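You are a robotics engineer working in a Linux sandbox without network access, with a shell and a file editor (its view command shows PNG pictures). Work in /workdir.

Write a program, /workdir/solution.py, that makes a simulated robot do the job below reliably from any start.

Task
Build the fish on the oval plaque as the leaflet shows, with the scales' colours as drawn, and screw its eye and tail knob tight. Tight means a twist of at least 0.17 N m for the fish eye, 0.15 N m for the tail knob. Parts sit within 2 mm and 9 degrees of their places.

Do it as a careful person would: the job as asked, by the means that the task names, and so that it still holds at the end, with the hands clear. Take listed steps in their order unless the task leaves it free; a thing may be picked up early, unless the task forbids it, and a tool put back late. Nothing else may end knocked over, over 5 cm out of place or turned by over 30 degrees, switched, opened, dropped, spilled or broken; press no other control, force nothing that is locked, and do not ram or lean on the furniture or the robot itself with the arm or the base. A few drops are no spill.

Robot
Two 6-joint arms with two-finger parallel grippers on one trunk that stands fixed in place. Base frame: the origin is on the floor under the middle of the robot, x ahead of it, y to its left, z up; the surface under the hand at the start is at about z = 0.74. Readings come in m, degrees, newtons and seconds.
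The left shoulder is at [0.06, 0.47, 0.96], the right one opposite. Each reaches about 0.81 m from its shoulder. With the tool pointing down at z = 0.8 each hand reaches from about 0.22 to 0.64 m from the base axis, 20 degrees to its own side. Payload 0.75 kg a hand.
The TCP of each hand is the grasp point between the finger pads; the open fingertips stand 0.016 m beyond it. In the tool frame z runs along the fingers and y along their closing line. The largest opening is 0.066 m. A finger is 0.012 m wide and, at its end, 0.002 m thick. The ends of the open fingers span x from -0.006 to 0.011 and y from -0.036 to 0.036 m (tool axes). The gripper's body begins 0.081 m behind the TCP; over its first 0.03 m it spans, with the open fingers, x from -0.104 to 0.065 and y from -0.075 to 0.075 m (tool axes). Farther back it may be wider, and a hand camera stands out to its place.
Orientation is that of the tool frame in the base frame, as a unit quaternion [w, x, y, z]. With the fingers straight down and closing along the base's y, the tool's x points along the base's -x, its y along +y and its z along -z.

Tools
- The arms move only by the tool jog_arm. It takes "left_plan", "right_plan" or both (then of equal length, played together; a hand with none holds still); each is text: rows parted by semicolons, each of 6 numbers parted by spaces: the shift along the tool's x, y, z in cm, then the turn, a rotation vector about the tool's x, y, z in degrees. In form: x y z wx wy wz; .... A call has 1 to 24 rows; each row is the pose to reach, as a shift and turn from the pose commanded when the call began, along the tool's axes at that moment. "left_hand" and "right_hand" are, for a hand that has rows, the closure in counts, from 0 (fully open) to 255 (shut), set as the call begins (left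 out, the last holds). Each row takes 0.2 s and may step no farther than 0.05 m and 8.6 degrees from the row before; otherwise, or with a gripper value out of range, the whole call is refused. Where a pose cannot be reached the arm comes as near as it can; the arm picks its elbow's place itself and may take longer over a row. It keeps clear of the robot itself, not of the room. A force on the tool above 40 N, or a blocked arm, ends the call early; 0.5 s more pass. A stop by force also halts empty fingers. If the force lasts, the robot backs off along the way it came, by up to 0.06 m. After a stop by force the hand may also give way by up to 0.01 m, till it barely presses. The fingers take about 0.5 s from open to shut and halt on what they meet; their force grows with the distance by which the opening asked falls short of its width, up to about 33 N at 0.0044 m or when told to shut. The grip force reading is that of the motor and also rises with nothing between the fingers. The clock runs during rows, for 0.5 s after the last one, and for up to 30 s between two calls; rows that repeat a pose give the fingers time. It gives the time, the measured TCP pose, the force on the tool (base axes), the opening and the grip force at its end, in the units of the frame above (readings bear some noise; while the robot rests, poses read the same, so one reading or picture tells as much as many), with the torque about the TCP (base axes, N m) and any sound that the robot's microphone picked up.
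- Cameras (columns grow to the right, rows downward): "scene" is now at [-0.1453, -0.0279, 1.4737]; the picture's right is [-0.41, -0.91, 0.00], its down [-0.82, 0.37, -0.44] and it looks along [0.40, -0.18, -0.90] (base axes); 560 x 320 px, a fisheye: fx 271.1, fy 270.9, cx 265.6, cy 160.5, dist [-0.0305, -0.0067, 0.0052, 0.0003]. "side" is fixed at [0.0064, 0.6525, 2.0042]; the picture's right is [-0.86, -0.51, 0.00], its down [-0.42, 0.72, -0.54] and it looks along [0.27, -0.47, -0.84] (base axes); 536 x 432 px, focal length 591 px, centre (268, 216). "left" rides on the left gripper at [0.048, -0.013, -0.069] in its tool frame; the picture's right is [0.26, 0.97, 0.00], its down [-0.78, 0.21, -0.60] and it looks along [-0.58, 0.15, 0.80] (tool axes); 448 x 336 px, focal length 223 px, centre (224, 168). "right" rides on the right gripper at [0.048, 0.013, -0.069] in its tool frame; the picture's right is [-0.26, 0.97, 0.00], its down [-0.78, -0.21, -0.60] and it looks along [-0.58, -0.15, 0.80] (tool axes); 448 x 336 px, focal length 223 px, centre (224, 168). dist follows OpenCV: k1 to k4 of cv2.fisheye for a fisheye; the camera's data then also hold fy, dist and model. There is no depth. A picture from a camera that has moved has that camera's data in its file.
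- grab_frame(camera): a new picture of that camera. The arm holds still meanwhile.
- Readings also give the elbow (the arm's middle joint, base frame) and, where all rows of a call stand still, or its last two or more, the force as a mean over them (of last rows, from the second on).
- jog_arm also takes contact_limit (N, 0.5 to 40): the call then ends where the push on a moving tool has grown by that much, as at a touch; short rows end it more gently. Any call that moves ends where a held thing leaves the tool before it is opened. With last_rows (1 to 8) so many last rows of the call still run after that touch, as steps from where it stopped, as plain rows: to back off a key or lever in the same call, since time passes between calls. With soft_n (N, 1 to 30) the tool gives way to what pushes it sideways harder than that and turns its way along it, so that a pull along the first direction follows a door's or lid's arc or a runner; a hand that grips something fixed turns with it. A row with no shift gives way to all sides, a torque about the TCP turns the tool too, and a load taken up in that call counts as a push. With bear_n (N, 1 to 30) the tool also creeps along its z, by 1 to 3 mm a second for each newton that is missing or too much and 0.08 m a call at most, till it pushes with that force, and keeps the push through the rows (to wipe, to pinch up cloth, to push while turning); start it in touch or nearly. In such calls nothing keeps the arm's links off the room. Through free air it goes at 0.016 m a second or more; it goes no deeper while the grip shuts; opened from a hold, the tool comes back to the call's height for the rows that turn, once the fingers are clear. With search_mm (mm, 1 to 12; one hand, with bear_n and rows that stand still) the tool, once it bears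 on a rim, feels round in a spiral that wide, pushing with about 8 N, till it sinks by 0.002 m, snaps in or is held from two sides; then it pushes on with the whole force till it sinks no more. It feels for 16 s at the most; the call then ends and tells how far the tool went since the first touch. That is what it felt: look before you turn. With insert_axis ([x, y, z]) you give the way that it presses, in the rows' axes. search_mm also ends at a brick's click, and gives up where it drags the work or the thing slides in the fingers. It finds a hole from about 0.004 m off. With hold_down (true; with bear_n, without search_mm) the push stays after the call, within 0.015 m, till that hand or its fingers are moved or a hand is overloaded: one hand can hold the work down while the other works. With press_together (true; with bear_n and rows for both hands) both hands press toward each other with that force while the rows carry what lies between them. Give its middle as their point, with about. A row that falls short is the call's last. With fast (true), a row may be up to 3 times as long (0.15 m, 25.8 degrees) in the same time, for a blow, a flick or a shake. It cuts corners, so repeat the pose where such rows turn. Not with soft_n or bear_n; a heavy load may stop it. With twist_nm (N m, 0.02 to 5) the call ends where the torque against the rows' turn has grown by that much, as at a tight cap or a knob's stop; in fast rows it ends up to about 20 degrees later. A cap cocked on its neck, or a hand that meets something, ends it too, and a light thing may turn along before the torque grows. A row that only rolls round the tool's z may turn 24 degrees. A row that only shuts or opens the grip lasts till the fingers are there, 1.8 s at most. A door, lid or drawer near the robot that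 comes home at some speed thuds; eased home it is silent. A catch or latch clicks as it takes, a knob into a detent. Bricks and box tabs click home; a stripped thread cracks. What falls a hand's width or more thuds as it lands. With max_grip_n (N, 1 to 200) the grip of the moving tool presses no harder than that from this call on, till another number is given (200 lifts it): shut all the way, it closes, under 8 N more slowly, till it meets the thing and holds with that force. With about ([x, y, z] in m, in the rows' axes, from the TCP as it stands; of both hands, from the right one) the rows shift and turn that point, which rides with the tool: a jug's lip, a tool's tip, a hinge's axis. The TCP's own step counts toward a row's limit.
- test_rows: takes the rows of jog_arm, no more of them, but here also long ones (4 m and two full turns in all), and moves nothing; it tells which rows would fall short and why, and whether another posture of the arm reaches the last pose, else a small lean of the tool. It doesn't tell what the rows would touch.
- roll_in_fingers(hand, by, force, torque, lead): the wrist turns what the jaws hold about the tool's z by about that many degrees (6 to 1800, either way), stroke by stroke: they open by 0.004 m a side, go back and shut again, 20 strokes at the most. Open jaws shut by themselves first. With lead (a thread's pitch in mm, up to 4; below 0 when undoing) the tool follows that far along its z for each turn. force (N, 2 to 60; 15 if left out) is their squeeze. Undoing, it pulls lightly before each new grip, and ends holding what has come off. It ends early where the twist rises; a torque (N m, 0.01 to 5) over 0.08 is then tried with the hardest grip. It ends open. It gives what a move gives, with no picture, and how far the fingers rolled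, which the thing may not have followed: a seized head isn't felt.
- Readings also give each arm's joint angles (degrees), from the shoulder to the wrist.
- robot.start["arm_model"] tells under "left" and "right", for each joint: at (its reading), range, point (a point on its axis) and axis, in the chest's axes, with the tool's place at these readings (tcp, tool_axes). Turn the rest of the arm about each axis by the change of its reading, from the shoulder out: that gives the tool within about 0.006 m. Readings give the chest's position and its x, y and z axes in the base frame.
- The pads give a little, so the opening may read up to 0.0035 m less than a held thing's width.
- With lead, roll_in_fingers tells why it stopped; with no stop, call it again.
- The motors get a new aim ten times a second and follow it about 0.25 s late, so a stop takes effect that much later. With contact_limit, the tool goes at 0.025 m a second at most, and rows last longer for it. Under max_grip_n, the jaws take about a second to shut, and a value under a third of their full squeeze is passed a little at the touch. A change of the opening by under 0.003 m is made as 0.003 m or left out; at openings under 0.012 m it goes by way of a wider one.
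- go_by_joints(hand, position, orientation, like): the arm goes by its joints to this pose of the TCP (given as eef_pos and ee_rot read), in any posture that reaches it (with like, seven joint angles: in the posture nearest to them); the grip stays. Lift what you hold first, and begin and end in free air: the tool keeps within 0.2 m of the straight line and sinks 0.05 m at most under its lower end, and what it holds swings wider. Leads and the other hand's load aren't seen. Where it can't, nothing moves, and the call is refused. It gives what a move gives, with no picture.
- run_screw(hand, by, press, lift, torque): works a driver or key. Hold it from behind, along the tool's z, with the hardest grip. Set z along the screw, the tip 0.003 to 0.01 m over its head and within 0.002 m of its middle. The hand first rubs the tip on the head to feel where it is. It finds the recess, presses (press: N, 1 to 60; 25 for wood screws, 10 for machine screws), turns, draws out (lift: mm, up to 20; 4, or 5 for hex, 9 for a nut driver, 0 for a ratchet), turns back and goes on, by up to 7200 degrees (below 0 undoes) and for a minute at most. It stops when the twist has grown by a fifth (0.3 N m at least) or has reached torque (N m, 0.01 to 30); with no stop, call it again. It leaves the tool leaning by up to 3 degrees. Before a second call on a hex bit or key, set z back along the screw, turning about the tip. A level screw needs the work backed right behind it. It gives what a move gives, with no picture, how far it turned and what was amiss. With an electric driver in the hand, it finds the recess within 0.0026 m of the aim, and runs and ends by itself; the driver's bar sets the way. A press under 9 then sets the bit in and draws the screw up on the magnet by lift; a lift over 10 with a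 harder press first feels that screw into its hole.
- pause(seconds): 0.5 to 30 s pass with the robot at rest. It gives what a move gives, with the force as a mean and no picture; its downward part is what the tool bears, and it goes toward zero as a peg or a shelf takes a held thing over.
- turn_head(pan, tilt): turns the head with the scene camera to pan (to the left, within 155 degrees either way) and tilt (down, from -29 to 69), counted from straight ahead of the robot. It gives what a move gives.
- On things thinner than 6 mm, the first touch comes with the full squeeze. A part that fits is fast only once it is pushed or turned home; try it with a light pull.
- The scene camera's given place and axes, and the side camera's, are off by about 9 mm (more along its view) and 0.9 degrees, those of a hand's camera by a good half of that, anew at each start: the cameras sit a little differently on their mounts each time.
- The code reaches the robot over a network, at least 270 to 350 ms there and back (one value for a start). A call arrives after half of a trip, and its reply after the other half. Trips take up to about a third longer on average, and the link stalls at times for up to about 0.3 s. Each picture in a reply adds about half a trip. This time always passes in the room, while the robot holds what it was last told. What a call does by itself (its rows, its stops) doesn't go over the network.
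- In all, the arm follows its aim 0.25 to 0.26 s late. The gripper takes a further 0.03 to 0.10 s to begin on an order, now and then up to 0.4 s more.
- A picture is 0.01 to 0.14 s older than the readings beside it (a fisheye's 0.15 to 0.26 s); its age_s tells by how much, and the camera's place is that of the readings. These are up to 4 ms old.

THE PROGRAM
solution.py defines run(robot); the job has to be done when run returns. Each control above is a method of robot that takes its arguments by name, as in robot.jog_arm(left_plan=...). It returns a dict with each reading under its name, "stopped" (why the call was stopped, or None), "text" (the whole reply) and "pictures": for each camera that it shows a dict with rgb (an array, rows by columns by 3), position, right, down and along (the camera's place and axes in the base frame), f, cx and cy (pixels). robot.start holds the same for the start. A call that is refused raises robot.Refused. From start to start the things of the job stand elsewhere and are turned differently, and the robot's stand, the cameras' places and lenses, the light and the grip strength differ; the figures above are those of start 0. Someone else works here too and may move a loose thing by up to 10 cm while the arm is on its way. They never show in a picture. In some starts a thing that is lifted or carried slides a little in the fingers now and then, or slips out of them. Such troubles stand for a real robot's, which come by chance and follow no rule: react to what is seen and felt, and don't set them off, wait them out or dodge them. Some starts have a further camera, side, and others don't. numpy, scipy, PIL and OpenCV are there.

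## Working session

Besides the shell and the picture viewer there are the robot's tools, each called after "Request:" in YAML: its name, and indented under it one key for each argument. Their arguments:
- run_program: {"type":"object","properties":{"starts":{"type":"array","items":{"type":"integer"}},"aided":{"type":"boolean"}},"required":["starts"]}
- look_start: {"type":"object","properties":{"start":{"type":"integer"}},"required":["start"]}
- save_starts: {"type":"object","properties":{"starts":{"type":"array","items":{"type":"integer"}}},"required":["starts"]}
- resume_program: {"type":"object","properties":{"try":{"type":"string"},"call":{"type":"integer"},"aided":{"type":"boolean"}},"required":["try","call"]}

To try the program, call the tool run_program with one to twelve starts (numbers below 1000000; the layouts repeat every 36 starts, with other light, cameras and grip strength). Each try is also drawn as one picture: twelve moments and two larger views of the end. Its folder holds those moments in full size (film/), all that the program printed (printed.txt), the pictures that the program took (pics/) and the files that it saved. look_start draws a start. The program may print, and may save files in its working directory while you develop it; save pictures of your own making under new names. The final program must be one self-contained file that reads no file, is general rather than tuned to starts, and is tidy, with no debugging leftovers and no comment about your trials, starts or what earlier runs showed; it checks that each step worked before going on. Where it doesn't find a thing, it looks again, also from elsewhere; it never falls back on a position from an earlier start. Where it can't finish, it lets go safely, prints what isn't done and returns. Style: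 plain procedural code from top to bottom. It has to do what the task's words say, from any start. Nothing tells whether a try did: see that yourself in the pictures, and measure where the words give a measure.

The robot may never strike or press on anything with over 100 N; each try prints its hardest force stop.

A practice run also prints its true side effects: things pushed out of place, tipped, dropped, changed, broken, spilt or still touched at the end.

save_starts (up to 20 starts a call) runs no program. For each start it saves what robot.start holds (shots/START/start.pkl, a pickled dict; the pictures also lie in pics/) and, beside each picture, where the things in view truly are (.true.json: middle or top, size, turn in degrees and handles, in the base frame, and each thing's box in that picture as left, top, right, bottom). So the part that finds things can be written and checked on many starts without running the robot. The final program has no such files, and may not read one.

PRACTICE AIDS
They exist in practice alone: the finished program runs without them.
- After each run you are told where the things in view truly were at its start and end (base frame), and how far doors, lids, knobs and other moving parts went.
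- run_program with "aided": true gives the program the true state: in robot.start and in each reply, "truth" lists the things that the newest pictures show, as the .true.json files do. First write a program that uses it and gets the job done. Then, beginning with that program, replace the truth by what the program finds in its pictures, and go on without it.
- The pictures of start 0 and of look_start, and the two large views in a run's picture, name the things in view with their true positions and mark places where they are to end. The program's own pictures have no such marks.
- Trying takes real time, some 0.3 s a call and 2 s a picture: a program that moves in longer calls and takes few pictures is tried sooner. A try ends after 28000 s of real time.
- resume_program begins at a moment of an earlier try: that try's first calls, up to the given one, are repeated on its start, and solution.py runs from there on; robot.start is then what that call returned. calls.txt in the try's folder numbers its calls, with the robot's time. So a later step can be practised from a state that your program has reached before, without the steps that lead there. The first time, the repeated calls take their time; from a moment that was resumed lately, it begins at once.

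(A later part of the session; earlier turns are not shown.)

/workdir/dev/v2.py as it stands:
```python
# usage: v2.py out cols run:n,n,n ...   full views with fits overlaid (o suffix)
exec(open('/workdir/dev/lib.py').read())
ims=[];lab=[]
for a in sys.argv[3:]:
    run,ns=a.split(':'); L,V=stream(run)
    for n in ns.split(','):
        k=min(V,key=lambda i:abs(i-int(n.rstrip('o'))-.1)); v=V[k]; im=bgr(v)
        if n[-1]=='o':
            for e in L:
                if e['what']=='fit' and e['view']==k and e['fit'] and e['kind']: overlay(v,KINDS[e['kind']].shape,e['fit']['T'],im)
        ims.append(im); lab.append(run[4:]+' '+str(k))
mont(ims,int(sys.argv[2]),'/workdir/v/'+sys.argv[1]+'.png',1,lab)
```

Request:
run_program:
  starts: [36,37,40,41,42,43,44,46,47,48,49,51]
  aided: true

```text
start 36: the program ran to its end; ended at 55 s after 44 calls; force stops 0; side effects: none; picture: runs/021_start36/film.png
truly, at the start (base frame, m): oval plaque middle [0.405, -0.175, 0.764], turned -92.0 degrees; fish tail middle [0.645, -0.545, 0.748], turned 109.0 degrees; fish fin middle [0.64, -0.416, 0.749], turned -16.0 degrees; fish fin middle [0.342, -0.626, 0.749], turned -139.0 degrees; teal fish scale middle [0.307, 0.258, 0.75], turned 129.0 degrees; red fish scale middle [0.505, 0.243, 0.75], turned -140.0 degrees; red fish scale middle [0.56, 0.321, 0.75], turned -23.0 degrees; white fish scale middle [0.593, -0.125, 0.75], turned -141.0 degrees; teal fish scale middle [0.492, 0.111, 0.75], turned 59.0 degrees; white fish scale middle [0.563, 0.144, 0.75], turned 166.0 degrees; teal fish scale middle [0.371, 0.398, 0.75], turned -22.0 degrees; red fish scale middle [0.3, 0.142, 0.75], turned -115.0 degrees; red fish scale middle [0.434, 0.209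, 0.75], turned -85.0 degrees; teal fish scale middle [0.414, 0.097, 0.75], turned -119.0 degrees; red fish scale middle [0.592, -0.03, 0.75], turned -164.0 degrees; white fish scale middle [0.417, 0.327, 0.75], turned 22.0 degrees
truly, at the end (base frame, m): oval plaque middle [0.405, -0.175, 0.764], turned -92.0 degrees; fish tail middle [0.645, -0.545, 0.748], turned 109.0 degrees; fish fin middle [0.64, -0.416, 0.749], turned -16.0 degrees; fish fin middle [0.342, -0.626, 0.749], turned -139.0 degrees; teal fish scale middle [0.307, 0.258, 0.75], turned 129.0 degrees; red fish scale middle [0.505, 0.243, 0.75], turned -140.0 degrees; red fish scale middle [0.56, 0.321, 0.75], turned -23.0 degrees; white fish scale middle [0.593, -0.125, 0.75], turned -141.0 degrees; teal fish scale middle [0.492, 0.111, 0.75], turned 59.0 degrees; white fish scale middle [0.563, 0.144, 0.75], turned 166.0 degrees; teal fish scale middle [0.371, 0.398, 0.75], turned -22.0 degrees; red fish scale middle [0.3, 0.142, 0.75], turned -115.0 degrees; red fish scale middle [0.434, 0.209, 0.75], turned -85.0 degrees; teal fish scale middle [0.414, 0.097, 0.75], turned -119.0 degrees; red fish scale middle [0.592, -0.03, 0.75], turned -164.0 degrees; white fish scale middle [0.417, 0.327, 0.75], turned 22.0 degrees
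real 87 s, cpu 17 s

start 37: the program ran to its end; ended at 54 s after 44 calls; force stops 0; side effects: none; picture: runs/021_start37/film.png
truly, at the start (base frame, m): oval plaque middle [0.375, -0.248, 0.764], turned -90.0 degrees; fish tail middle [0.531, -0.577, 0.748], turned 68.0 degrees; fish fin middle [0.519, -0.732, 0.749], turned 41.0 degrees; fish fin middle [0.409, -0.743, 0.749], turned 25.0 degrees; teal fish scale middle [0.492, 0.259, 0.75], turned 64.0 degrees; red fish scale middle [0.415, 0.272, 0.75], turned 160.0 degrees; red fish scale middle [0.334, 0.104, 0.75], turned 89.0 degrees; white fish scale middle [0.4, -0.024, 0.751], turned -92.0 degrees; teal fish scale middle [0.469, 0.023, 0.751], turned -41.0 degrees; white fish scale middle [0.265, 0.05, 0.75], turned 168.0 degrees; teal fish scale middle [0.471, 0.114, 0.75], turned -74.0 degrees; red fish scale middle [0.334, 0.226, 0.75], turned -138.0 degrees; red fish scale middle [0.242, 0.123, 0.75], turned -18.0 degrees; teal fish scale middle [0.55, 0.086, 0.75], turned 81.0 degrees; red fish scale middle [0.334, 0.026, 0.751], turned -63.0 degrees; white fish scale middle [0.398, 0.138, 0.75], turned -110.0 degrees
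truly, at the end (base frame, m): oval plaque middle [0.375, -0.248, 0.764], turned -90.0 degrees; fish tail middle [0.531, -0.577, 0.748], turned 68.0 degrees; fish fin middle [0.519, -0.732, 0.749], turned 41.0 degrees; fish fin middle [0.409, -0.743, 0.749], turned 25.0 degrees; teal fish scale middle [0.492, 0.259, 0.75], turned 64.0 degrees; red fish scale middle [0.415, 0.272, 0.75], turned 160.0 degrees; red fish scale middle [0.334, 0.104, 0.75], turned 89.0 degrees; white fish scale middle [0.4, -0.024, 0.751], turned -92.0 degrees; teal fish scale middle [0.469, 0.023, 0.751], turned -41.0 degrees; white fish scale middle [0.265, 0.05, 0.75], turned 168.0 degrees; teal fish scale middle [0.471, 0.114, 0.75], turned -74.0 degrees; red fish scale middle [0.334, 0.226, 0.75], turned -138.0 degrees; red fish scale middle [0.242, 0.123, 0.75], turned -18.0 degrees; teal fish scale middle [0.55, 0.086, 0.75], turned 81.0 degrees; red fish scale middle [0.334, 0.026, 0.751], turned -63.0 degrees; white fish scale middle [0.398, 0.138, 0.75], turned -110.0 degrees
real 98 s, cpu 17 s

start 40: the program ran to its end; ended at 52 s after 44 calls; force stops 0; side effects: none; picture: runs/021_start40/film.png
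truly, at the start (base frame, m): oval plaque middle [0.394, -0.403, 0.764], turned -90.0 degrees; fish tail middle [0.468, -0.691, 0.748], turned -81.0 degrees; fish fin middle [0.624, -0.711, 0.749], turned -171.0 degrees; fish fin middle [0.527, -0.861, 0.749], turned -173.0 degrees; teal fish scale middle [0.345, 0.168, 0.75], turned 97.0 degrees; red fish scale middle [0.434, 0.115, 0.75], turned -126.0 degrees; red fish scale middle [0.223, -0.077, 0.751], turned -110.0 degrees; white fish scale middle [0.395, -0.156, 0.751], turned -85.0 degrees; teal fish scale middle [0.484, -0.103, 0.75], turned -112.0 degrees; white fish scale middle [0.236, -0.009, 0.75], turned 88.0 degrees; teal fish scale middle [0.651, -0.147, 0.75], turned -43.0 degrees; red fish scale middle [0.454, -0.03, 0.75], turned 23.0 degrees; red fish scale middle [0.303, 0.009, 0.75], turned 32.0 degrees; teal fish scale middle [0.498, -0.181, 0.751], turned -99.0 degrees; red fish scale middle [0.303, -0.107, 0.75], turned -122.0 degrees; white fish scale middle [0.561, -0.1, 0.75], turned -7.0 degrees
truly, at the end (base frame, m): oval plaque middle [0.394, -0.403, 0.764], turned -90.0 degrees; fish tail middle [0.468, -0.691, 0.748], turned -81.0 degrees; fish fin middle [0.624, -0.711, 0.749], turned -171.0 degrees; fish fin middle [0.527, -0.861, 0.749], turned -173.0 degrees; teal fish scale middle [0.345, 0.168, 0.75], turned 97.0 degrees; red fish scale middle [0.434, 0.115, 0.75], turned -126.0 degrees; red fish scale middle [0.223, -0.077, 0.751], turned -110.0 degrees; white fish scale middle [0.395, -0.156, 0.751], turned -85.0 degrees; teal fish scale middle [0.484, -0.103, 0.75], turned -112.0 degrees; white fish scale middle [0.236, -0.009, 0.75], turned 88.0 degrees; teal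 fish scale middle [0.651, -0.147, 0.75], turned -43.0 degrees; red fish scale middle [0.454, -0.03, 0.75], turned 23.0 degrees; red fish scale middle [0.303, 0.009, 0.75], turned 32.0 degrees; teal fish scale middle [0.498, -0.181, 0.751], turned -99.0 degrees; red fish scale middle [0.303, -0.107, 0.75], turned -122.0 degrees; white fish scale middle [0.561, -0.1, 0.75], turned -7.0 degrees
real 96 s, cpu 15 s

start 41: the program ran to its end; ended at 57 s after 44 calls; force stops 0; side effects: none; picture: runs/021_start41/film.png
truly, at the start (base frame, m): oval plaque middle [0.418, -0.151, 0.764], turned -92.0 degrees; fish tail middle [0.433, -0.462, 0.748], turned -87.0 degrees; fish fin middle [0.583, -0.498, 0.749], turned 173.0 degrees; fish fin middle [0.431, -0.598, 0.749], turned 165.0 degrees; teal fish scale middle [0.32, 0.185, 0.75], turned 152.0 degrees; red fish scale middle [0.592, 0.073, 0.75], turned 179.0 degrees; red fish scale middle [0.232, 0.148, 0.751], turned -143.0 degrees; white fish scale middle [0.221, 0.298, 0.75], turned 108.0 degrees; teal fish scale middle [0.447, 0.16, 0.75], turned -168.0 degrees; white fish scale middle [0.337, 0.414, 0.75], turned 140.0 degrees; teal fish scale middle [0.617, 0.163, 0.75], turned 35.0 degrees; red fish scale middle [0.349, 0.114, 0.75], turned -92.0 degrees; red fish scale middle [0.328, 0.339, 0.75], turned 88.0 degrees; teal fish scale middle [0.446, 0.088, 0.75], turned 163.0 degrees; red fish scale middle [0.528, 0.146, 0.75], turned -17.0 degrees; white fish scale middle [0.415, 0.286, 0.75], turned 17.0 degrees
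truly, at the end (base frame, m): oval plaque middle [0.418, -0.151, 0.764], turned -92.0 degrees; fish tail middle [0.433, -0.462, 0.748], turned -87.0 degrees; fish fin middle [0.583, -0.498, 0.749], turned 173.0 degrees; fish fin middle [0.431, -0.598, 0.749], turned 165.0 degrees; teal fish scale middle [0.32, 0.185, 0.75], turned 152.0 degrees; red fish scale middle [0.592, 0.073, 0.75], turned 179.0 degrees; red fish scale middle [0.232, 0.148, 0.751], turned -143.0 degrees; white fish scale middle [0.221, 0.298, 0.75], turned 108.0 degrees; teal fish scale middle [0.447, 0.16, 0.75], turned -168.0 degrees; white fish scale middle [0.337, 0.414, 0.75], turned 140.0 degrees; teal fish scale middle [0.617, 0.163, 0.75], turned 35.0 degrees; red fish scale middle [0.349, 0.114, 0.75], turned -92.0 degrees; red fish scale middle [0.328, 0.339, 0.75], turned 88.0 degrees; teal fish scale middle [0.446, 0.088, 0.75], turned 163.0 degrees; red fish scale middle [0.528, 0.146, 0.75], turned -17.0 degrees; white fish scale middle [0.415, 0.286, 0.75], turned 17.0 degrees
real 87 s, cpu 14 s

start 42: the program ran to its end; ended at 54 s after 44 calls; force stops 0; side effects: none; picture: runs/021_start42/film.png
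truly, at the start (base frame, m): oval plaque middle [0.375, -0.198, 0.764], turned -90.0 degrees; fish tail middle [0.499, -0.504, 0.748], turned -60.0 degrees; fish fin middle [0.584, -0.657, 0.749], turned 87.0 degrees; fish fin middle [0.34, -0.643, 0.749], turned 19.0 degrees; teal fish scale middle [0.323, 0.167, 0.751], turned -65.0 degrees; red fish scale middle [0.44, 0.302, 0.75], turned -141.0 degrees; red fish scale middle [0.266, 0.317, 0.75], turned 150.0 degrees; white fish scale middle [0.226, 0.169, 0.75], turned 21.0 degrees; teal fish scale middle [0.296, 0.245, 0.75], turned -151.0 degrees; white fish scale middle [0.318, 0.086, 0.751], turned -108.0 degrees; teal fish scale middle [0.459, 0.104, 0.751], turned -138.0 degrees; red fish scale middle [0.285, 0.018, 0.75], turned -81.0 degrees; teal fish scale middle [0.605, 0.154, 0.75], turned -130.0 degrees; red fish scale middle [0.589, 0.077, 0.75], turned -98.0 degrees; white fish scale middle [0.47, 0.02, 0.75], turned -67.0 degrees; red fish scale middle [0.544, -0.049, 0.75], turned 81.0 degrees
truly, at the end (base frame, m): oval plaque middle [0.375, -0.198, 0.764], turned -90.0 degrees; fish tail middle [0.499, -0.504, 0.748], turned -60.0 degrees; fish fin middle [0.584, -0.657, 0.749], turned 87.0 degrees; fish fin middle [0.34, -0.643, 0.749], turned 19.0 degrees; teal fish scale middle [0.323, 0.167, 0.751], turned -65.0 degrees; red fish scale middle [0.44, 0.302, 0.75], turned -141.0 degrees; red fish scale middle [0.266, 0.317, 0.75], turned 150.0 degrees; white fish scale middle [0.226, 0.169, 0.75], turned 21.0 degrees; teal fish scale middle [0.296, 0.245, 0.75], turned -151.0 degrees; white fish scale middle [0.318, 0.086, 0.751], turned -108.0 degrees; teal fish scale middle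 [0.459, 0.104, 0.751], turned -138.0 degrees; red fish scale middle [0.21, 0.045, 0.751], turned -69.0 degrees; red fish scale middle [0.285, 0.018, 0.75], turned -81.0 degrees; teal fish scale middle [0.605, 0.154, 0.75], turned -130.0 degrees; red fish scale middle [0.589, 0.077, 0.75], turned -98.0 degrees; white fish scale middle [0.47, 0.02, 0.75], turned -67.0 degrees
real 88 s, cpu 16 s

start 43: the program ran to its end; ended at 52 s after 44 calls; force stops 0; side effects: none; picture: runs/021_start43/film.png
truly, at the start (base frame, m): oval plaque middle [0.425, -0.148, 0.764], turned -90.0 degrees; fish tail middle [0.49, -0.438, 0.748], turned 173.0 degrees; fish fin middle [0.613, -0.49, 0.749], turned -132.0 degrees; fish fin middle [0.324, -0.605, 0.749], turned 42.0 degrees; teal fish scale middle [0.37, 0.224, 0.751], turned -62.0 degrees; red fish scale middle [0.441, 0.368, 0.75], turned -157.0 degrees; red fish scale middle [0.267, 0.231, 0.751], turned -105.0 degrees; white fish scale middle [0.585, 0.164, 0.75], turned -129.0 degrees; teal fish scale middle [0.594, -0.129, 0.75], turned -166.0 degrees; white fish scale middle [0.297, 0.316, 0.75], turned 160.0 degrees; teal fish scale middle [0.516, 0.162, 0.75], turned -81.0 degrees; red fish scale middle [0.44, 0.253, 0.75], turned -159.0 degrees; red fish scale middle [0.573, 0.247, 0.75], turned 167.0 degrees; teal fish scale middle [0.581, 0.075, 0.75], turned -128.0 degrees; red fish scale middle [0.307, 0.074, 0.75], turned 87.0 degrees; white fish scale middle [0.509, 0.083, 0.751], turned -56.0 degrees
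truly, at the end (base frame, m): oval plaque middle [0.425, -0.148, 0.764], turned -90.0 degrees; fish tail middle [0.49, -0.438, 0.748], turned 173.0 degrees; fish fin middle [0.613, -0.49, 0.749], turned -132.0 degrees; fish fin middle [0.324, -0.605, 0.749], turned 42.0 degrees; teal fish scale middle [0.37, 0.224, 0.751], turned -62.0 degrees; red fish scale middle [0.441, 0.368, 0.75], turned -157.0 degrees; red fish scale middle [0.267, 0.231, 0.751], turned -105.0 degrees; white fish scale middle [0.585, 0.164, 0.75], turned -129.0 degrees; teal fish scale middle [0.594, -0.129, 0.75], turned -166.0 degrees; white fish scale middle [0.297, 0.316, 0.75], turned 160.0 degrees; teal fish scale middle [0.516, 0.162, 0.75], turned -81.0 degrees; red fish scale middle [0.44, 0.253, 0.75], turned -159.0 degrees; red fish scale middle [0.573, 0.247, 0.75], turned 167.0 degrees; teal fish scale middle [0.581, 0.075, 0.75], turned -128.0 degrees; red fish scale middle [0.307, 0.074, 0.75], turned 87.0 degrees; white fish scale middle [0.509, 0.083, 0.751], turned -56.0 degrees
real 81 s, cpu 16 s

start 44: the program ran to its end; ended at 52 s after 44 calls; force stops 0; side effects: none; picture: runs/021_start44/film.png
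truly, at the start (base frame, m): oval plaque middle [0.398, -0.157, 0.764], turned -89.0 degrees; fish tail middle [0.5, -0.421, 0.748], turned 13.0 degrees; fish fin middle [0.48, -0.608, 0.749], turned 106.0 degrees; fish fin middle [0.313, -0.667, 0.749], turned 50.0 degrees; teal fish scale middle [0.347, 0.187, 0.751], turned -91.0 degrees; red fish scale middle [0.379, 0.272, 0.75], turned -104.0 degrees; red fish scale middle [0.27, 0.237, 0.751], turned -96.0 degrees; white fish scale middle [0.58, 0.222, 0.75], turned -2.0 degrees; teal fish scale middle [0.425, 0.187, 0.75], turned -83.0 degrees; white fish scale middle [0.444, 0.36, 0.75], turned 83.0 degrees; teal fish scale middle [0.284, 0.398, 0.75], turned 127.0 degrees; red fish scale middle [0.244, 0.089, 0.751], turned -48.0 degrees; red fish scale middle [0.279, 0.299, 0.75], turned 171.0 degrees; teal fish scale middle [0.476, 0.065, 0.75], turned 153.0 degrees; red fish scale middle [0.641, 0.19, 0.75], turned -101.0 degrees; white fish scale middle [0.405, 0.11, 0.75], turned -22.0 degrees
truly, at the end (base frame, m): oval plaque middle [0.398, -0.157, 0.764], turned -89.0 degrees; fish tail middle [0.5, -0.421, 0.748], turned 13.0 degrees; fish fin middle [0.48, -0.608, 0.749], turned 106.0 degrees; fish fin middle [0.313, -0.667, 0.749], turned 50.0 degrees; teal fish scale middle [0.347, 0.187, 0.751], turned -91.0 degrees; red fish scale middle [0.379, 0.272, 0.75], turned -104.0 degrees; red fish scale middle [0.27, 0.237, 0.751], turned -96.0 degrees; white fish scale middle [0.58, 0.222, 0.75], turned -2.0 degrees; teal fish scale middle [0.425, 0.187, 0.75], turned -83.0 degrees; white fish scale middle [0.444, 0.36, 0.75], turned 83.0 degrees; teal fish scale middle [0.284, 0.398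, 0.75], turned 127.0 degrees; red fish scale middle [0.244, 0.089, 0.751], turned -48.0 degrees; red fish scale middle [0.279, 0.299, 0.75], turned 171.0 degrees; teal fish scale middle [0.476, 0.065, 0.75], turned 153.0 degrees; red fish scale middle [0.641, 0.19, 0.75], turned -101.0 degrees; white fish scale middle [0.405, 0.11, 0.75], turned -22.0 degrees
real 94 s, cpu 17 s

start 46: the program ran to its end; ended at 53 s after 44 calls; force stops 0; side effects: none; picture: runs/021_start46/film.png
truly, at the start (base frame, m): oval plaque middle [0.422, -0.157, 0.764], turned -89.0 degrees; fish tail middle [0.543, -0.45, 0.748], turned -14.0 degrees; fish fin middle [0.561, -0.625, 0.749], turned -18.0 degrees; fish fin middle [0.397, -0.646, 0.749], turned 133.0 degrees; teal fish scale middle [0.513, 0.331, 0.75], turned 72.0 degrees; red fish scale middle [0.441, 0.292, 0.751], turned -81.0 degrees; red fish scale middle [0.43, 0.099, 0.751], turned -92.0 degrees; white fish scale middle [0.58, 0.235, 0.75], turned -160.0 degrees; teal fish scale middle [0.598, 0.052, 0.75], turned 25.0 degrees; white fish scale middle [0.311, 0.18, 0.75], turned -91.0 degrees; teal fish scale middle [0.279, 0.245, 0.75], turned 158.0 degrees; red fish scale middle [0.455, 0.185, 0.75], turned 70.0 degrees; red fish scale middle [0.426, 0.403, 0.75], turned 109.0 degrees; teal fish scale middle [0.526, 0.159, 0.75], turned -95.0 degrees; red fish scale middle [0.36, 0.064, 0.751], turned -121.0 degrees; white fish scale middle [0.501, 0.087, 0.75], turned 68.0 degrees
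truly, at the end (base frame, m): oval plaque middle [0.422, -0.157, 0.764], turned -89.0 degrees; fish tail middle [0.543, -0.45, 0.748], turned -14.0 degrees; fish fin middle [0.561, -0.625, 0.749], turned -18.0 degrees; fish fin middle [0.397, -0.646, 0.749], turned 133.0 degrees; teal fish scale middle [0.513, 0.331, 0.75], turned 72.0 degrees; red fish scale middle [0.441, 0.292, 0.751], turned -81.0 degrees; red fish scale middle [0.43, 0.099, 0.751], turned -92.0 degrees; white fish scale middle [0.58, 0.235, 0.75], turned -160.0 degrees; teal fish scale middle [0.598, 0.052, 0.75], turned 25.0 degrees; white fish scale middle [0.311, 0.18, 0.75], turned -91.0 degrees; teal fish scale middle [0.279, 0.245, 0.75], turned 158.0 degrees; red fish scale middle [0.455, 0.185, 0.75], turned 70.0 degrees; red fish scale middle [0.426, 0.403, 0.75], turned 109.0 degrees; teal fish scale middle [0.526, 0.159, 0.75], turned -95.0 degrees; red fish scale middle [0.36, 0.064, 0.751], turned -121.0 degrees; white fish scale middle [0.501, 0.087, 0.75], turned 68.0 degrees
real 98 s, cpu 17 s

start 47: the program ran to its end; ended at 53 s after 44 calls; force stops 0; side effects: none; picture: runs/021_start47/film.png
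truly, at the start (base frame, m): oval plaque middle [0.38, -0.209, 0.764], turned -96.0 degrees; fish tail middle [0.631, -0.652, 0.748], turned 78.0 degrees; fish fin middle [0.492, -0.657, 0.749], turned -138.0 degrees; fish fin middle [0.385, -0.667, 0.749], turned 97.0 degrees; teal fish scale middle [0.51, 0.101, 0.75], turned 40.0 degrees; red fish scale middle [0.618, 0.3, 0.75], turned 157.0 degrees; red fish scale middle [0.695, 0.133, 0.75], turned 97.0 degrees; white fish scale middle [0.391, 0.025, 0.751], turned -116.0 degrees; teal fish scale middle [0.617, 0.06, 0.75], turned 62.0 degrees; white fish scale middle [0.572, -0.241, 0.75], turned -42.0 degrees; teal fish scale middle [0.31, 0.214, 0.75], turned -46.0 degrees; red fish scale middle [0.282, 0.103, 0.75], turned -58.0 degrees; red fish scale middle [0.432, 0.285, 0.75], turned -74.0 degrees; teal fish scale middle [0.419, 0.094, 0.75], turned 102.0 degrees; red fish scale middle [0.514, 0.196, 0.75], turned 133.0 degrees; white fish scale middle [0.426, 0.177, 0.75], turned 84.0 degrees
truly, at the end (base frame, m): oval plaque middle [0.38, -0.209, 0.764], turned -96.0 degrees; fish tail middle [0.631, -0.652, 0.748], turned 78.0 degrees; fish fin middle [0.492, -0.657, 0.749], turned -138.0 degrees; fish fin middle [0.385, -0.667, 0.749], turned 97.0 degrees; teal fish scale middle [0.51, 0.101, 0.75], turned 40.0 degrees; red fish scale middle [0.618, 0.3, 0.75], turned 157.0 degrees; red fish scale middle [0.695, 0.133, 0.75], turned 97.0 degrees; white fish scale middle [0.391, 0.025, 0.751], turned -116.0 degrees; teal fish scale middle [0.617, 0.06, 0.75], turned 62.0 degrees; white fish scale middle [0.572, -0.241, 0.75], turned -42.0 degrees; teal fish scale middle [0.31, 0.214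, 0.75], turned -46.0 degrees; red fish scale middle [0.282, 0.103, 0.75], turned -58.0 degrees; red fish scale middle [0.432, 0.285, 0.75], turned -74.0 degrees; teal fish scale middle [0.419, 0.094, 0.75], turned 102.0 degrees; red fish scale middle [0.514, 0.196, 0.75], turned 133.0 degrees; white fish scale middle [0.426, 0.177, 0.75], turned 84.0 degrees
real 86 s, cpu 15 s

start 48: the program ran to its end; ended at 54 s after 44 calls; force stops 0; side effects: none; picture: runs/021_start48/film.png
truly, at the start (base frame, m): oval plaque middle [0.356, -0.102, 0.764], turned -90.0 degrees; fish tail middle [0.465, -0.396, 0.748], turned -81.0 degrees; fish fin middle [0.378, -0.609, 0.749], turned 88.0 degrees; fish fin middle [0.615, -0.581, 0.749], turned 84.0 degrees; teal fish scale middle [0.326, 0.224, 0.75], turned 84.0 degrees; red fish scale middle [0.357, 0.129, 0.75], turned 1.0 degrees; red fish scale middle [0.327, 0.309, 0.751], turned -128.0 degrees; white fish scale middle [0.225, 0.314, 0.75], turned -86.0 degrees; teal fish scale middle [0.621, 0.138, 0.75], turned -168.0 degrees; white fish scale middle [0.425, 0.169, 0.75], turned 164.0 degrees; teal fish scale middle [0.527, 0.208, 0.75], turned -150.0 degrees; red fish scale middle [0.256, 0.143, 0.75], turned -40.0 degrees; red fish scale middle [0.601, 0.245, 0.75], turned 25.0 degrees; teal fish scale middle [0.506, 0.292, 0.75], turned -115.0 degrees; red fish scale middle [0.578, -0.173, 0.75], turned -6.0 degrees; white fish scale middle [0.361, 0.381, 0.75], turned -7.0 degrees
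truly, at the end (base frame, m): oval plaque middle [0.356, -0.102, 0.764], turned -90.0 degrees; fish tail middle [0.465, -0.396, 0.748], turned -81.0 degrees; fish fin middle [0.378, -0.609, 0.749], turned 88.0 degrees; fish fin middle [0.615, -0.581, 0.749], turned 84.0 degrees; teal fish scale middle [0.326, 0.224, 0.75], turned 84.0 degrees; red fish scale middle [0.357, 0.129, 0.75], turned 1.0 degrees; red fish scale middle [0.327, 0.309, 0.751], turned -128.0 degrees; white fish scale middle [0.225, 0.314, 0.75], turned -86.0 degrees; teal fish scale middle [0.621, 0.138, 0.75], turned -168.0 degrees; white fish scale middle [0.425, 0.169, 0.75], turned 164.0 degrees; teal fish scale middle [0.527, 0.208, 0.75], turned -150.0 degrees; red fish scale middle [0.256, 0.143, 0.75], turned -40.0 degrees; red fish scale middle [0.601, 0.245, 0.75], turned 25.0 degrees; teal fish scale middle [0.506, 0.292, 0.75], turned -115.0 degrees; red fish scale middle [0.578, -0.173, 0.75], turned -6.0 degrees; white fish scale middle [0.361, 0.381, 0.75], turned -7.0 degrees
real 89 s, cpu 16 s

start 49: the program ran to its end; ended at 53 s after 44 calls; force stops 0; side effects: none; picture: runs/021_start49/film.png
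truly, at the start (base frame, m): oval plaque middle [0.388, -0.27, 0.764], turned -86.0 degrees; fish tail middle [0.465, -0.525, 0.748], turned -90.0 degrees; fish fin middle [0.412, -0.781, 0.749], turned 43.0 degrees; fish fin middle [0.413, -0.671, 0.749], turned 85.0 degrees; teal fish scale middle [0.317, 0.109, 0.75], turned 102.0 degrees; red fish scale middle [0.52, 0.036, 0.75], turned 9.0 degrees; red fish scale middle [0.236, 0.138, 0.751], turned -130.0 degrees; white fish scale middle [0.219, 0.231, 0.75], turned -8.0 degrees; teal fish scale middle [0.483, 0.267, 0.75], turned -167.0 degrees; white fish scale middle [0.346, -0.037, 0.75], turned 48.0 degrees; teal fish scale middle [0.516, 0.101, 0.75], turned -108.0 degrees; red fish scale middle [0.211, 0.053, 0.751], turned -70.0 degrees; red fish scale middle [0.415, 0.175, 0.751], turned -52.0 degrees; teal fish scale middle [0.51, -0.033, 0.75], turned -31.0 degrees; red fish scale middle [0.437, 0.099, 0.75], turned 175.0 degrees; white fish scale middle [0.343, 0.188, 0.75], turned 108.0 degrees
truly, at the end (base frame, m): oval plaque middle [0.388, -0.27, 0.764], turned -86.0 degrees; fish tail middle [0.465, -0.525, 0.748], turned -90.0 degrees; fish fin middle [0.412, -0.781, 0.749], turned 43.0 degrees; fish fin middle [0.413, -0.671, 0.749], turned 85.0 degrees; teal fish scale middle [0.317, 0.109, 0.75], turned 102.0 degrees; red fish scale middle [0.52, 0.036, 0.75], turned 9.0 degrees; red fish scale middle [0.236, 0.138, 0.751], turned -130.0 degrees; white fish scale middle [0.219, 0.231, 0.75], turned -8.0 degrees; teal fish scale middle [0.483, 0.267, 0.75], turned -167.0 degrees; white fish scale middle [0.346, -0.037, 0.75], turned 48.0 degrees; teal fish scale middle [0.516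, 0.101, 0.75], turned -108.0 degrees; red fish scale middle [0.211, 0.053, 0.751], turned -70.0 degrees; red fish scale middle [0.415, 0.175, 0.751], turned -52.0 degrees; teal fish scale middle [0.51, -0.033, 0.75], turned -31.0 degrees; red fish scale middle [0.437, 0.099, 0.75], turned 175.0 degrees; white fish scale middle [0.343, 0.188, 0.75], turned 108.0 degrees
real 88 s, cpu 18 s

start 51: the program ran to its end; ended at 53 s after 44 calls; force stops 0; side effects: none; picture: runs/021_start51/film.png
truly, at the start (base frame, m): oval plaque middle [0.388, -0.159, 0.764], turned -96.0 degrees; fish tail middle [0.486, -0.471, 0.748], turned -105.0 degrees; fish fin middle [0.728, -0.491, 0.749], turned -14.0 degrees; fish fin middle [0.66, -0.406, 0.749], turned 88.0 degrees; teal fish scale middle [0.364, 0.155, 0.75], turned -108.0 degrees; red fish scale middle [0.436, 0.067, 0.75], turned 178.0 degrees; red fish scale middle [0.632, 0.345, 0.75], turned 150.0 degrees; white fish scale middle [0.437, 0.347, 0.75], turned -135.0 degrees; teal fish scale middle [0.591, -0.178, 0.75], turned 97.0 degrees; white fish scale middle [0.345, 0.072, 0.75], turned -106.0 degrees; teal fish scale middle [0.436, 0.14, 0.75], turned 38.0 degrees; red fish scale middle [0.277, 0.125, 0.751], turned -82.0 degrees; red fish scale middle [0.503, 0.072, 0.75], turned -87.0 degrees; teal fish scale middle [0.57, 0.017, 0.75], turned 82.0 degrees; red fish scale middle [0.664, 0.221, 0.75], turned -77.0 degrees; white fish scale middle [0.52, 0.185, 0.75], turned 65.0 degrees
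truly, at the end (base frame, m): oval plaque middle [0.388, -0.159, 0.764], turned -96.0 degrees; fish tail middle [0.486, -0.471, 0.748], turned -105.0 degrees; fish fin middle [0.728, -0.491, 0.749], turned -14.0 degrees; fish fin middle [0.66, -0.406, 0.749], turned 88.0 degrees; teal fish scale middle [0.364, 0.155, 0.75], turned -108.0 degrees; red fish scale middle [0.436, 0.067, 0.75], turned 178.0 degrees; red fish scale middle [0.632, 0.345, 0.75], turned 150.0 degrees; white fish scale middle [0.437, 0.347, 0.75], turned -135.0 degrees; teal fish scale middle [0.591, -0.178, 0.75], turned 97.0 degrees; white fish scale middle [0.345, 0.072, 0.75], turned -106.0 degrees; teal fish scale middle [0.436, 0.14, 0.75], turned 38.0 degrees; red fish scale middle [0.277, 0.125, 0.751], turned -82.0 degrees; red fish scale middle [0.503, 0.072, 0.75], turned -87.0 degrees; teal fish scale middle [0.57, 0.017, 0.75], turned 82.0 degrees; red fish scale middle [0.664, 0.221, 0.75], turned -77.0 degrees; white fish scale middle [0.52, 0.185, 0.75], turned 65.0 degrees
real 90 s, cpu 20 s
```

```bash
cd /workdir; (python3 dev/sv.py 021 > /tmp/a.txt &  python3 dev/sv.py 013 012_start1 014_start13 > /tmp/b.txt 2>&1; wait); cat /tmp/a.txt /tmp/b.txt | cut -c1-200
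```

```text
021_start36 missing {'fin': 1} extra {} plaque [-16.24  36.32] -1.1
021_start37 missing {'teal scale': 1} extra {} plaque [-1.3  -6.84] -0.3
021_start40 missing {'teal scale': 2, 'red scale': 1, 'tail knob': 1, 'eye': 1} extra {} plaque [3.4  2.65] 0.3
021_start41 missing {'teal scale': 1, 'red scale': 1, 'white scale': 1, 'eye': 1} extra {'tail knob': 1} plaque [20.14 -5.66] -1.1
021_start42 missing {} extra {'tail knob': 1} plaque [6.57 2.38] 0.3
021_start43 missing {} extra {} plaque [-2.58  1.73] -0.1
021_start44 missing {} extra {} plaque [-2.95 -2.45] -0.3
021_start46 missing {'eye': 1} extra {} plaque [-1.03 -3.83] -1.6
021_start47 missing {'teal scale': 1} extra {} plaque [ 1.34 -1.61] -0.0
021_start48 missing {'teal scale': 1, 'head': 1} extra {} plaque [-2.84  1.09] 0.4
021_start49 missing {} extra {} plaque [ 7.27 -0.68] 0.8
021_start51 missing {} extra {'white scale': 1} plaque [5.58 3.85] 0.6
012_start1 missing {} extra {} plaque [ 2.91 -3.82] 0.5
013_start11 missing {} extra {'tail knob': 1} plaque [ 3.4 -2.1] -0.3
013_start21 missing {'teal scale': 1} extra {} plaque [-6.25 -6.4 ] -0.7
013_start5 missing {'teal scale': 1} extra {'white scale': 1, 'tail knob': 1} plaque [-1.32 17.79] -0.8
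013_start9 missing {'red scale': 1} extra {} plaque [-9.96  5.26] -1.4
014_start13 missing {} extra {} plaque [ 0.56 -1.88] -0.1
```

```bash
cd /workdir && for r in 021_start36 021_start41 020_start27 021_start46 020_start9 021_start49; do echo $r; grep -E "track_plaque|find_board" runs/$r/dbg.txt | awk '$1<=44' | sed -E 's/ +/ /g' | cut -c1-120; done; python3 dev/v2.py a 3 021_start36:17o,36o,38o,40o,42o,44o 021_start41:17o,36o,38o,40o,42o,44o
```

```text
021_start36
34 fit find_board 17 [] 0.66 strain 0.8 x [-3.79 6.34 8.19 2.82 -1.27 -1.18]
34 fit track_plaque 17 plaque 0.48 strain 2.0 x [-21.21 -17.6 0.73 -0.47 -1.82 -0.89]
36 fit track_plaque 36 plaque 0.41 strain 23.3 x [21.39 -3.15 0.71 -0.19 -1.07 0.72]
38 fit track_plaque 38 plaque 0.77 strain 17.1 x [-1.85 -0.88 -5.97 0.32 0.07 0.78]
40 fit track_plaque 40 plaque 0.66 strain 9.6 x [ 0.25 1.6 -1.47 0.51 0.63 0.6 ]
42 fit track_plaque 42 plaque 0.75 strain 10.5 x [-1.29 -2.17 -4.12 -0.32 0.01 0.75]
44 fit track_plaque 44 plaque 0.77 strain 11.4 x [ 3.27 2.75 2.28 0.52 0.04 -0.44]
021_start41
34 fit find_board 17 [] 0.73 strain 0.9 x [-2.38 -4.69 -0.27 3.97 3.09 -6.43]
34 fit track_plaque 17 plaque 0.60 strain 5.0 x [-1.58 -4.56 -0.81 -4.7 -0.34 0.62]
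36 fit track_plaque 36 plaque 0.72 strain 16.1 x [-4.36 0.48 -7.1 -0.11 0.11 0.28]
38 fit track_plaque 38 plaque 0.66 strain 1.2 x [ 2.54 0.56 -0.57 -0.07 -0.1 -0.05]
40 fit track_plaque 40 plaque 0.71 strain 15.7 x [-0.14 -0.7 -2.6 0.68 -0.79 0.7 ]
42 fit track_plaque 42 plaque 0.69 strain 12.1 x [-0.4 1.39 1.17 -0.64 0.19 0.3 ]
44 fit track_plaque 44 plaque 0.73 strain 6.0 x [ 0.68 -1.82 -1.36 0.19 -0.15 0.41]
020_start27
34 fit find_board 17 [] 0.57 strain 2.7 x [-14.07 6.48 6.24 -6.87 -2.22 6.09]
34 fit track_plaque 17 plaque 0.10 strain 0.9 x [ 5.56 -4.39 -2.86 1.32 0.24 -1.81]
36 fit track_plaque 36 plaque 0.86 strain 3.0 x [-3.58 25.76 -0.7 0.71 -3.13 1.69]
38 fit track_plaque 38 plaque 0.78 strain 0.6 x [ 1.04 0.7 0.01 0.27 -0.05 -0.11]
40 fit track_plaque 40 plaque 0.83 strain 2.4 x [ 0.6 -1.96 -0.45 0.11 -0.41 -0.1 ]
42 fit track_plaque 42 plaque 0.81 strain 6.3 x [-0.74 -0.29 -0.62 -0.87 -0.37 -0.01]
44 fit track_plaque 44 plaque 0.81 strain 0.7 x [ 1.01 -0. 0.13 -0.16 -0.16 0.01]
021_start46
34 fit find_board 17 [] 0.78 strain 1.7 x [-1.29 16.98 8.25 -2.15 -2.39 5.8 ]
34 fit track_plaque 17 plaque 0.76 strain 5.9 x [ 2. 5.17 -3.31 3.86 -1.63 -0.64]
36 fit track_plaque 36 plaque 0.82 strain 1.3 x [ 4.38 -0.37 1.83 0.08 -0.41 0.1 ]
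38 fit track_plaque 38 plaque 0.81 strain 1.7 x [ 1.38 -0.99 1.53 -0.23 0.03 0.11]
40 fit track_plaque 40 plaque 0.78 strain 2.4 x [ 1.74 2.24 0.15 0.19 -0.41 -0.14]
42 fit track_plaque 42 plaque 0.78 strain 0.8 x [ 1.29 -1.57 0.07 -0.13 -0.29 0.07]
44 fit track_plaque 44 plaque 0.80 strain 0.5 x [ 0.99 1.06 0.23 0.16 -0.09 0.04]
020_start9
34 fit find_board 17 [] 0.56 strain 1.7 x [16.53 5.4 -6.44 2.56 -2.25 -1.2 ]
34 fit find_board 19 [] 0.47 strain 3.1 x [-20.07 -9.76 4.76 -1.86 -2.02 -30.93]
34 fit track_plaque 19 plaque 0.78 strain 4.1 x [ 4.91 0.37 -10.44 -1.34 3.91 -0.21]
36 fit track_plaque 36 plaque 0.84 strain 1.1 x [-0.63 -4.77 0.18 -0.41 -0.07 0.16]
38 fit track_plaque 38 plaque 0.82 strain 0.1 x [ 0.24 0.04 -0.05 0.03 -0.09 0.13]
40 fit track_plaque 40 plaque 0.89 strain 0.3 x [-0.56 -0.33 0.34 0.03 0.17 -0.07]
42 fit track_plaque 42 plaque 0.82 strain 0.4 x [-1.43 0.43 0.21 0.07 0.13 0.03]
44 fit track_plaque 44 plaque 0.85 strain 1.2 x [ 0.5 -0.81 -0.23 0.06 -0.1 0.14]
021_start49
34 fit find_board 17 [] 0.78 strain 3.1 x [-12.62 17.75 14.15 3.62 -1.17 8.96]
34 fit find_board 19 [] 0.56 strain 2.6 x [-18.19 -14.34 5.95 2.03 -2.7 7.19]
34 fit track_plaque 19 plaque 0.63 strain 3.6 x [-1.23 -0.3 8.18 -1.02 1.61 1.35]
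36 fit track_plaque 36 plaque 0.66 strain 20.5 x [ 1.2 -13.98 -6.42 -1.62 -1.36 0.76]
38 fit track_plaque 38 plaque 0.63 strain 12.5 x [ 3.58 -0.16 -4.29 -0.31 -0.87 0.25]
40 fit track_plaque 40 plaque 0.74 strain 20.0 x [ 1.25 -0.43 -2.69 0.84 -0.7 0.28]
42 fit track_plaque 42 plaque 0.68 strain 7.4 x [-1.23 2.21 0.09 -0.19 0.09 0.45]
44 fit track_plaque 44 plaque 0.75 strain 9.6 x [ 1.58 -2.1 -1.71 -0.33 -0.84 0.36]
```

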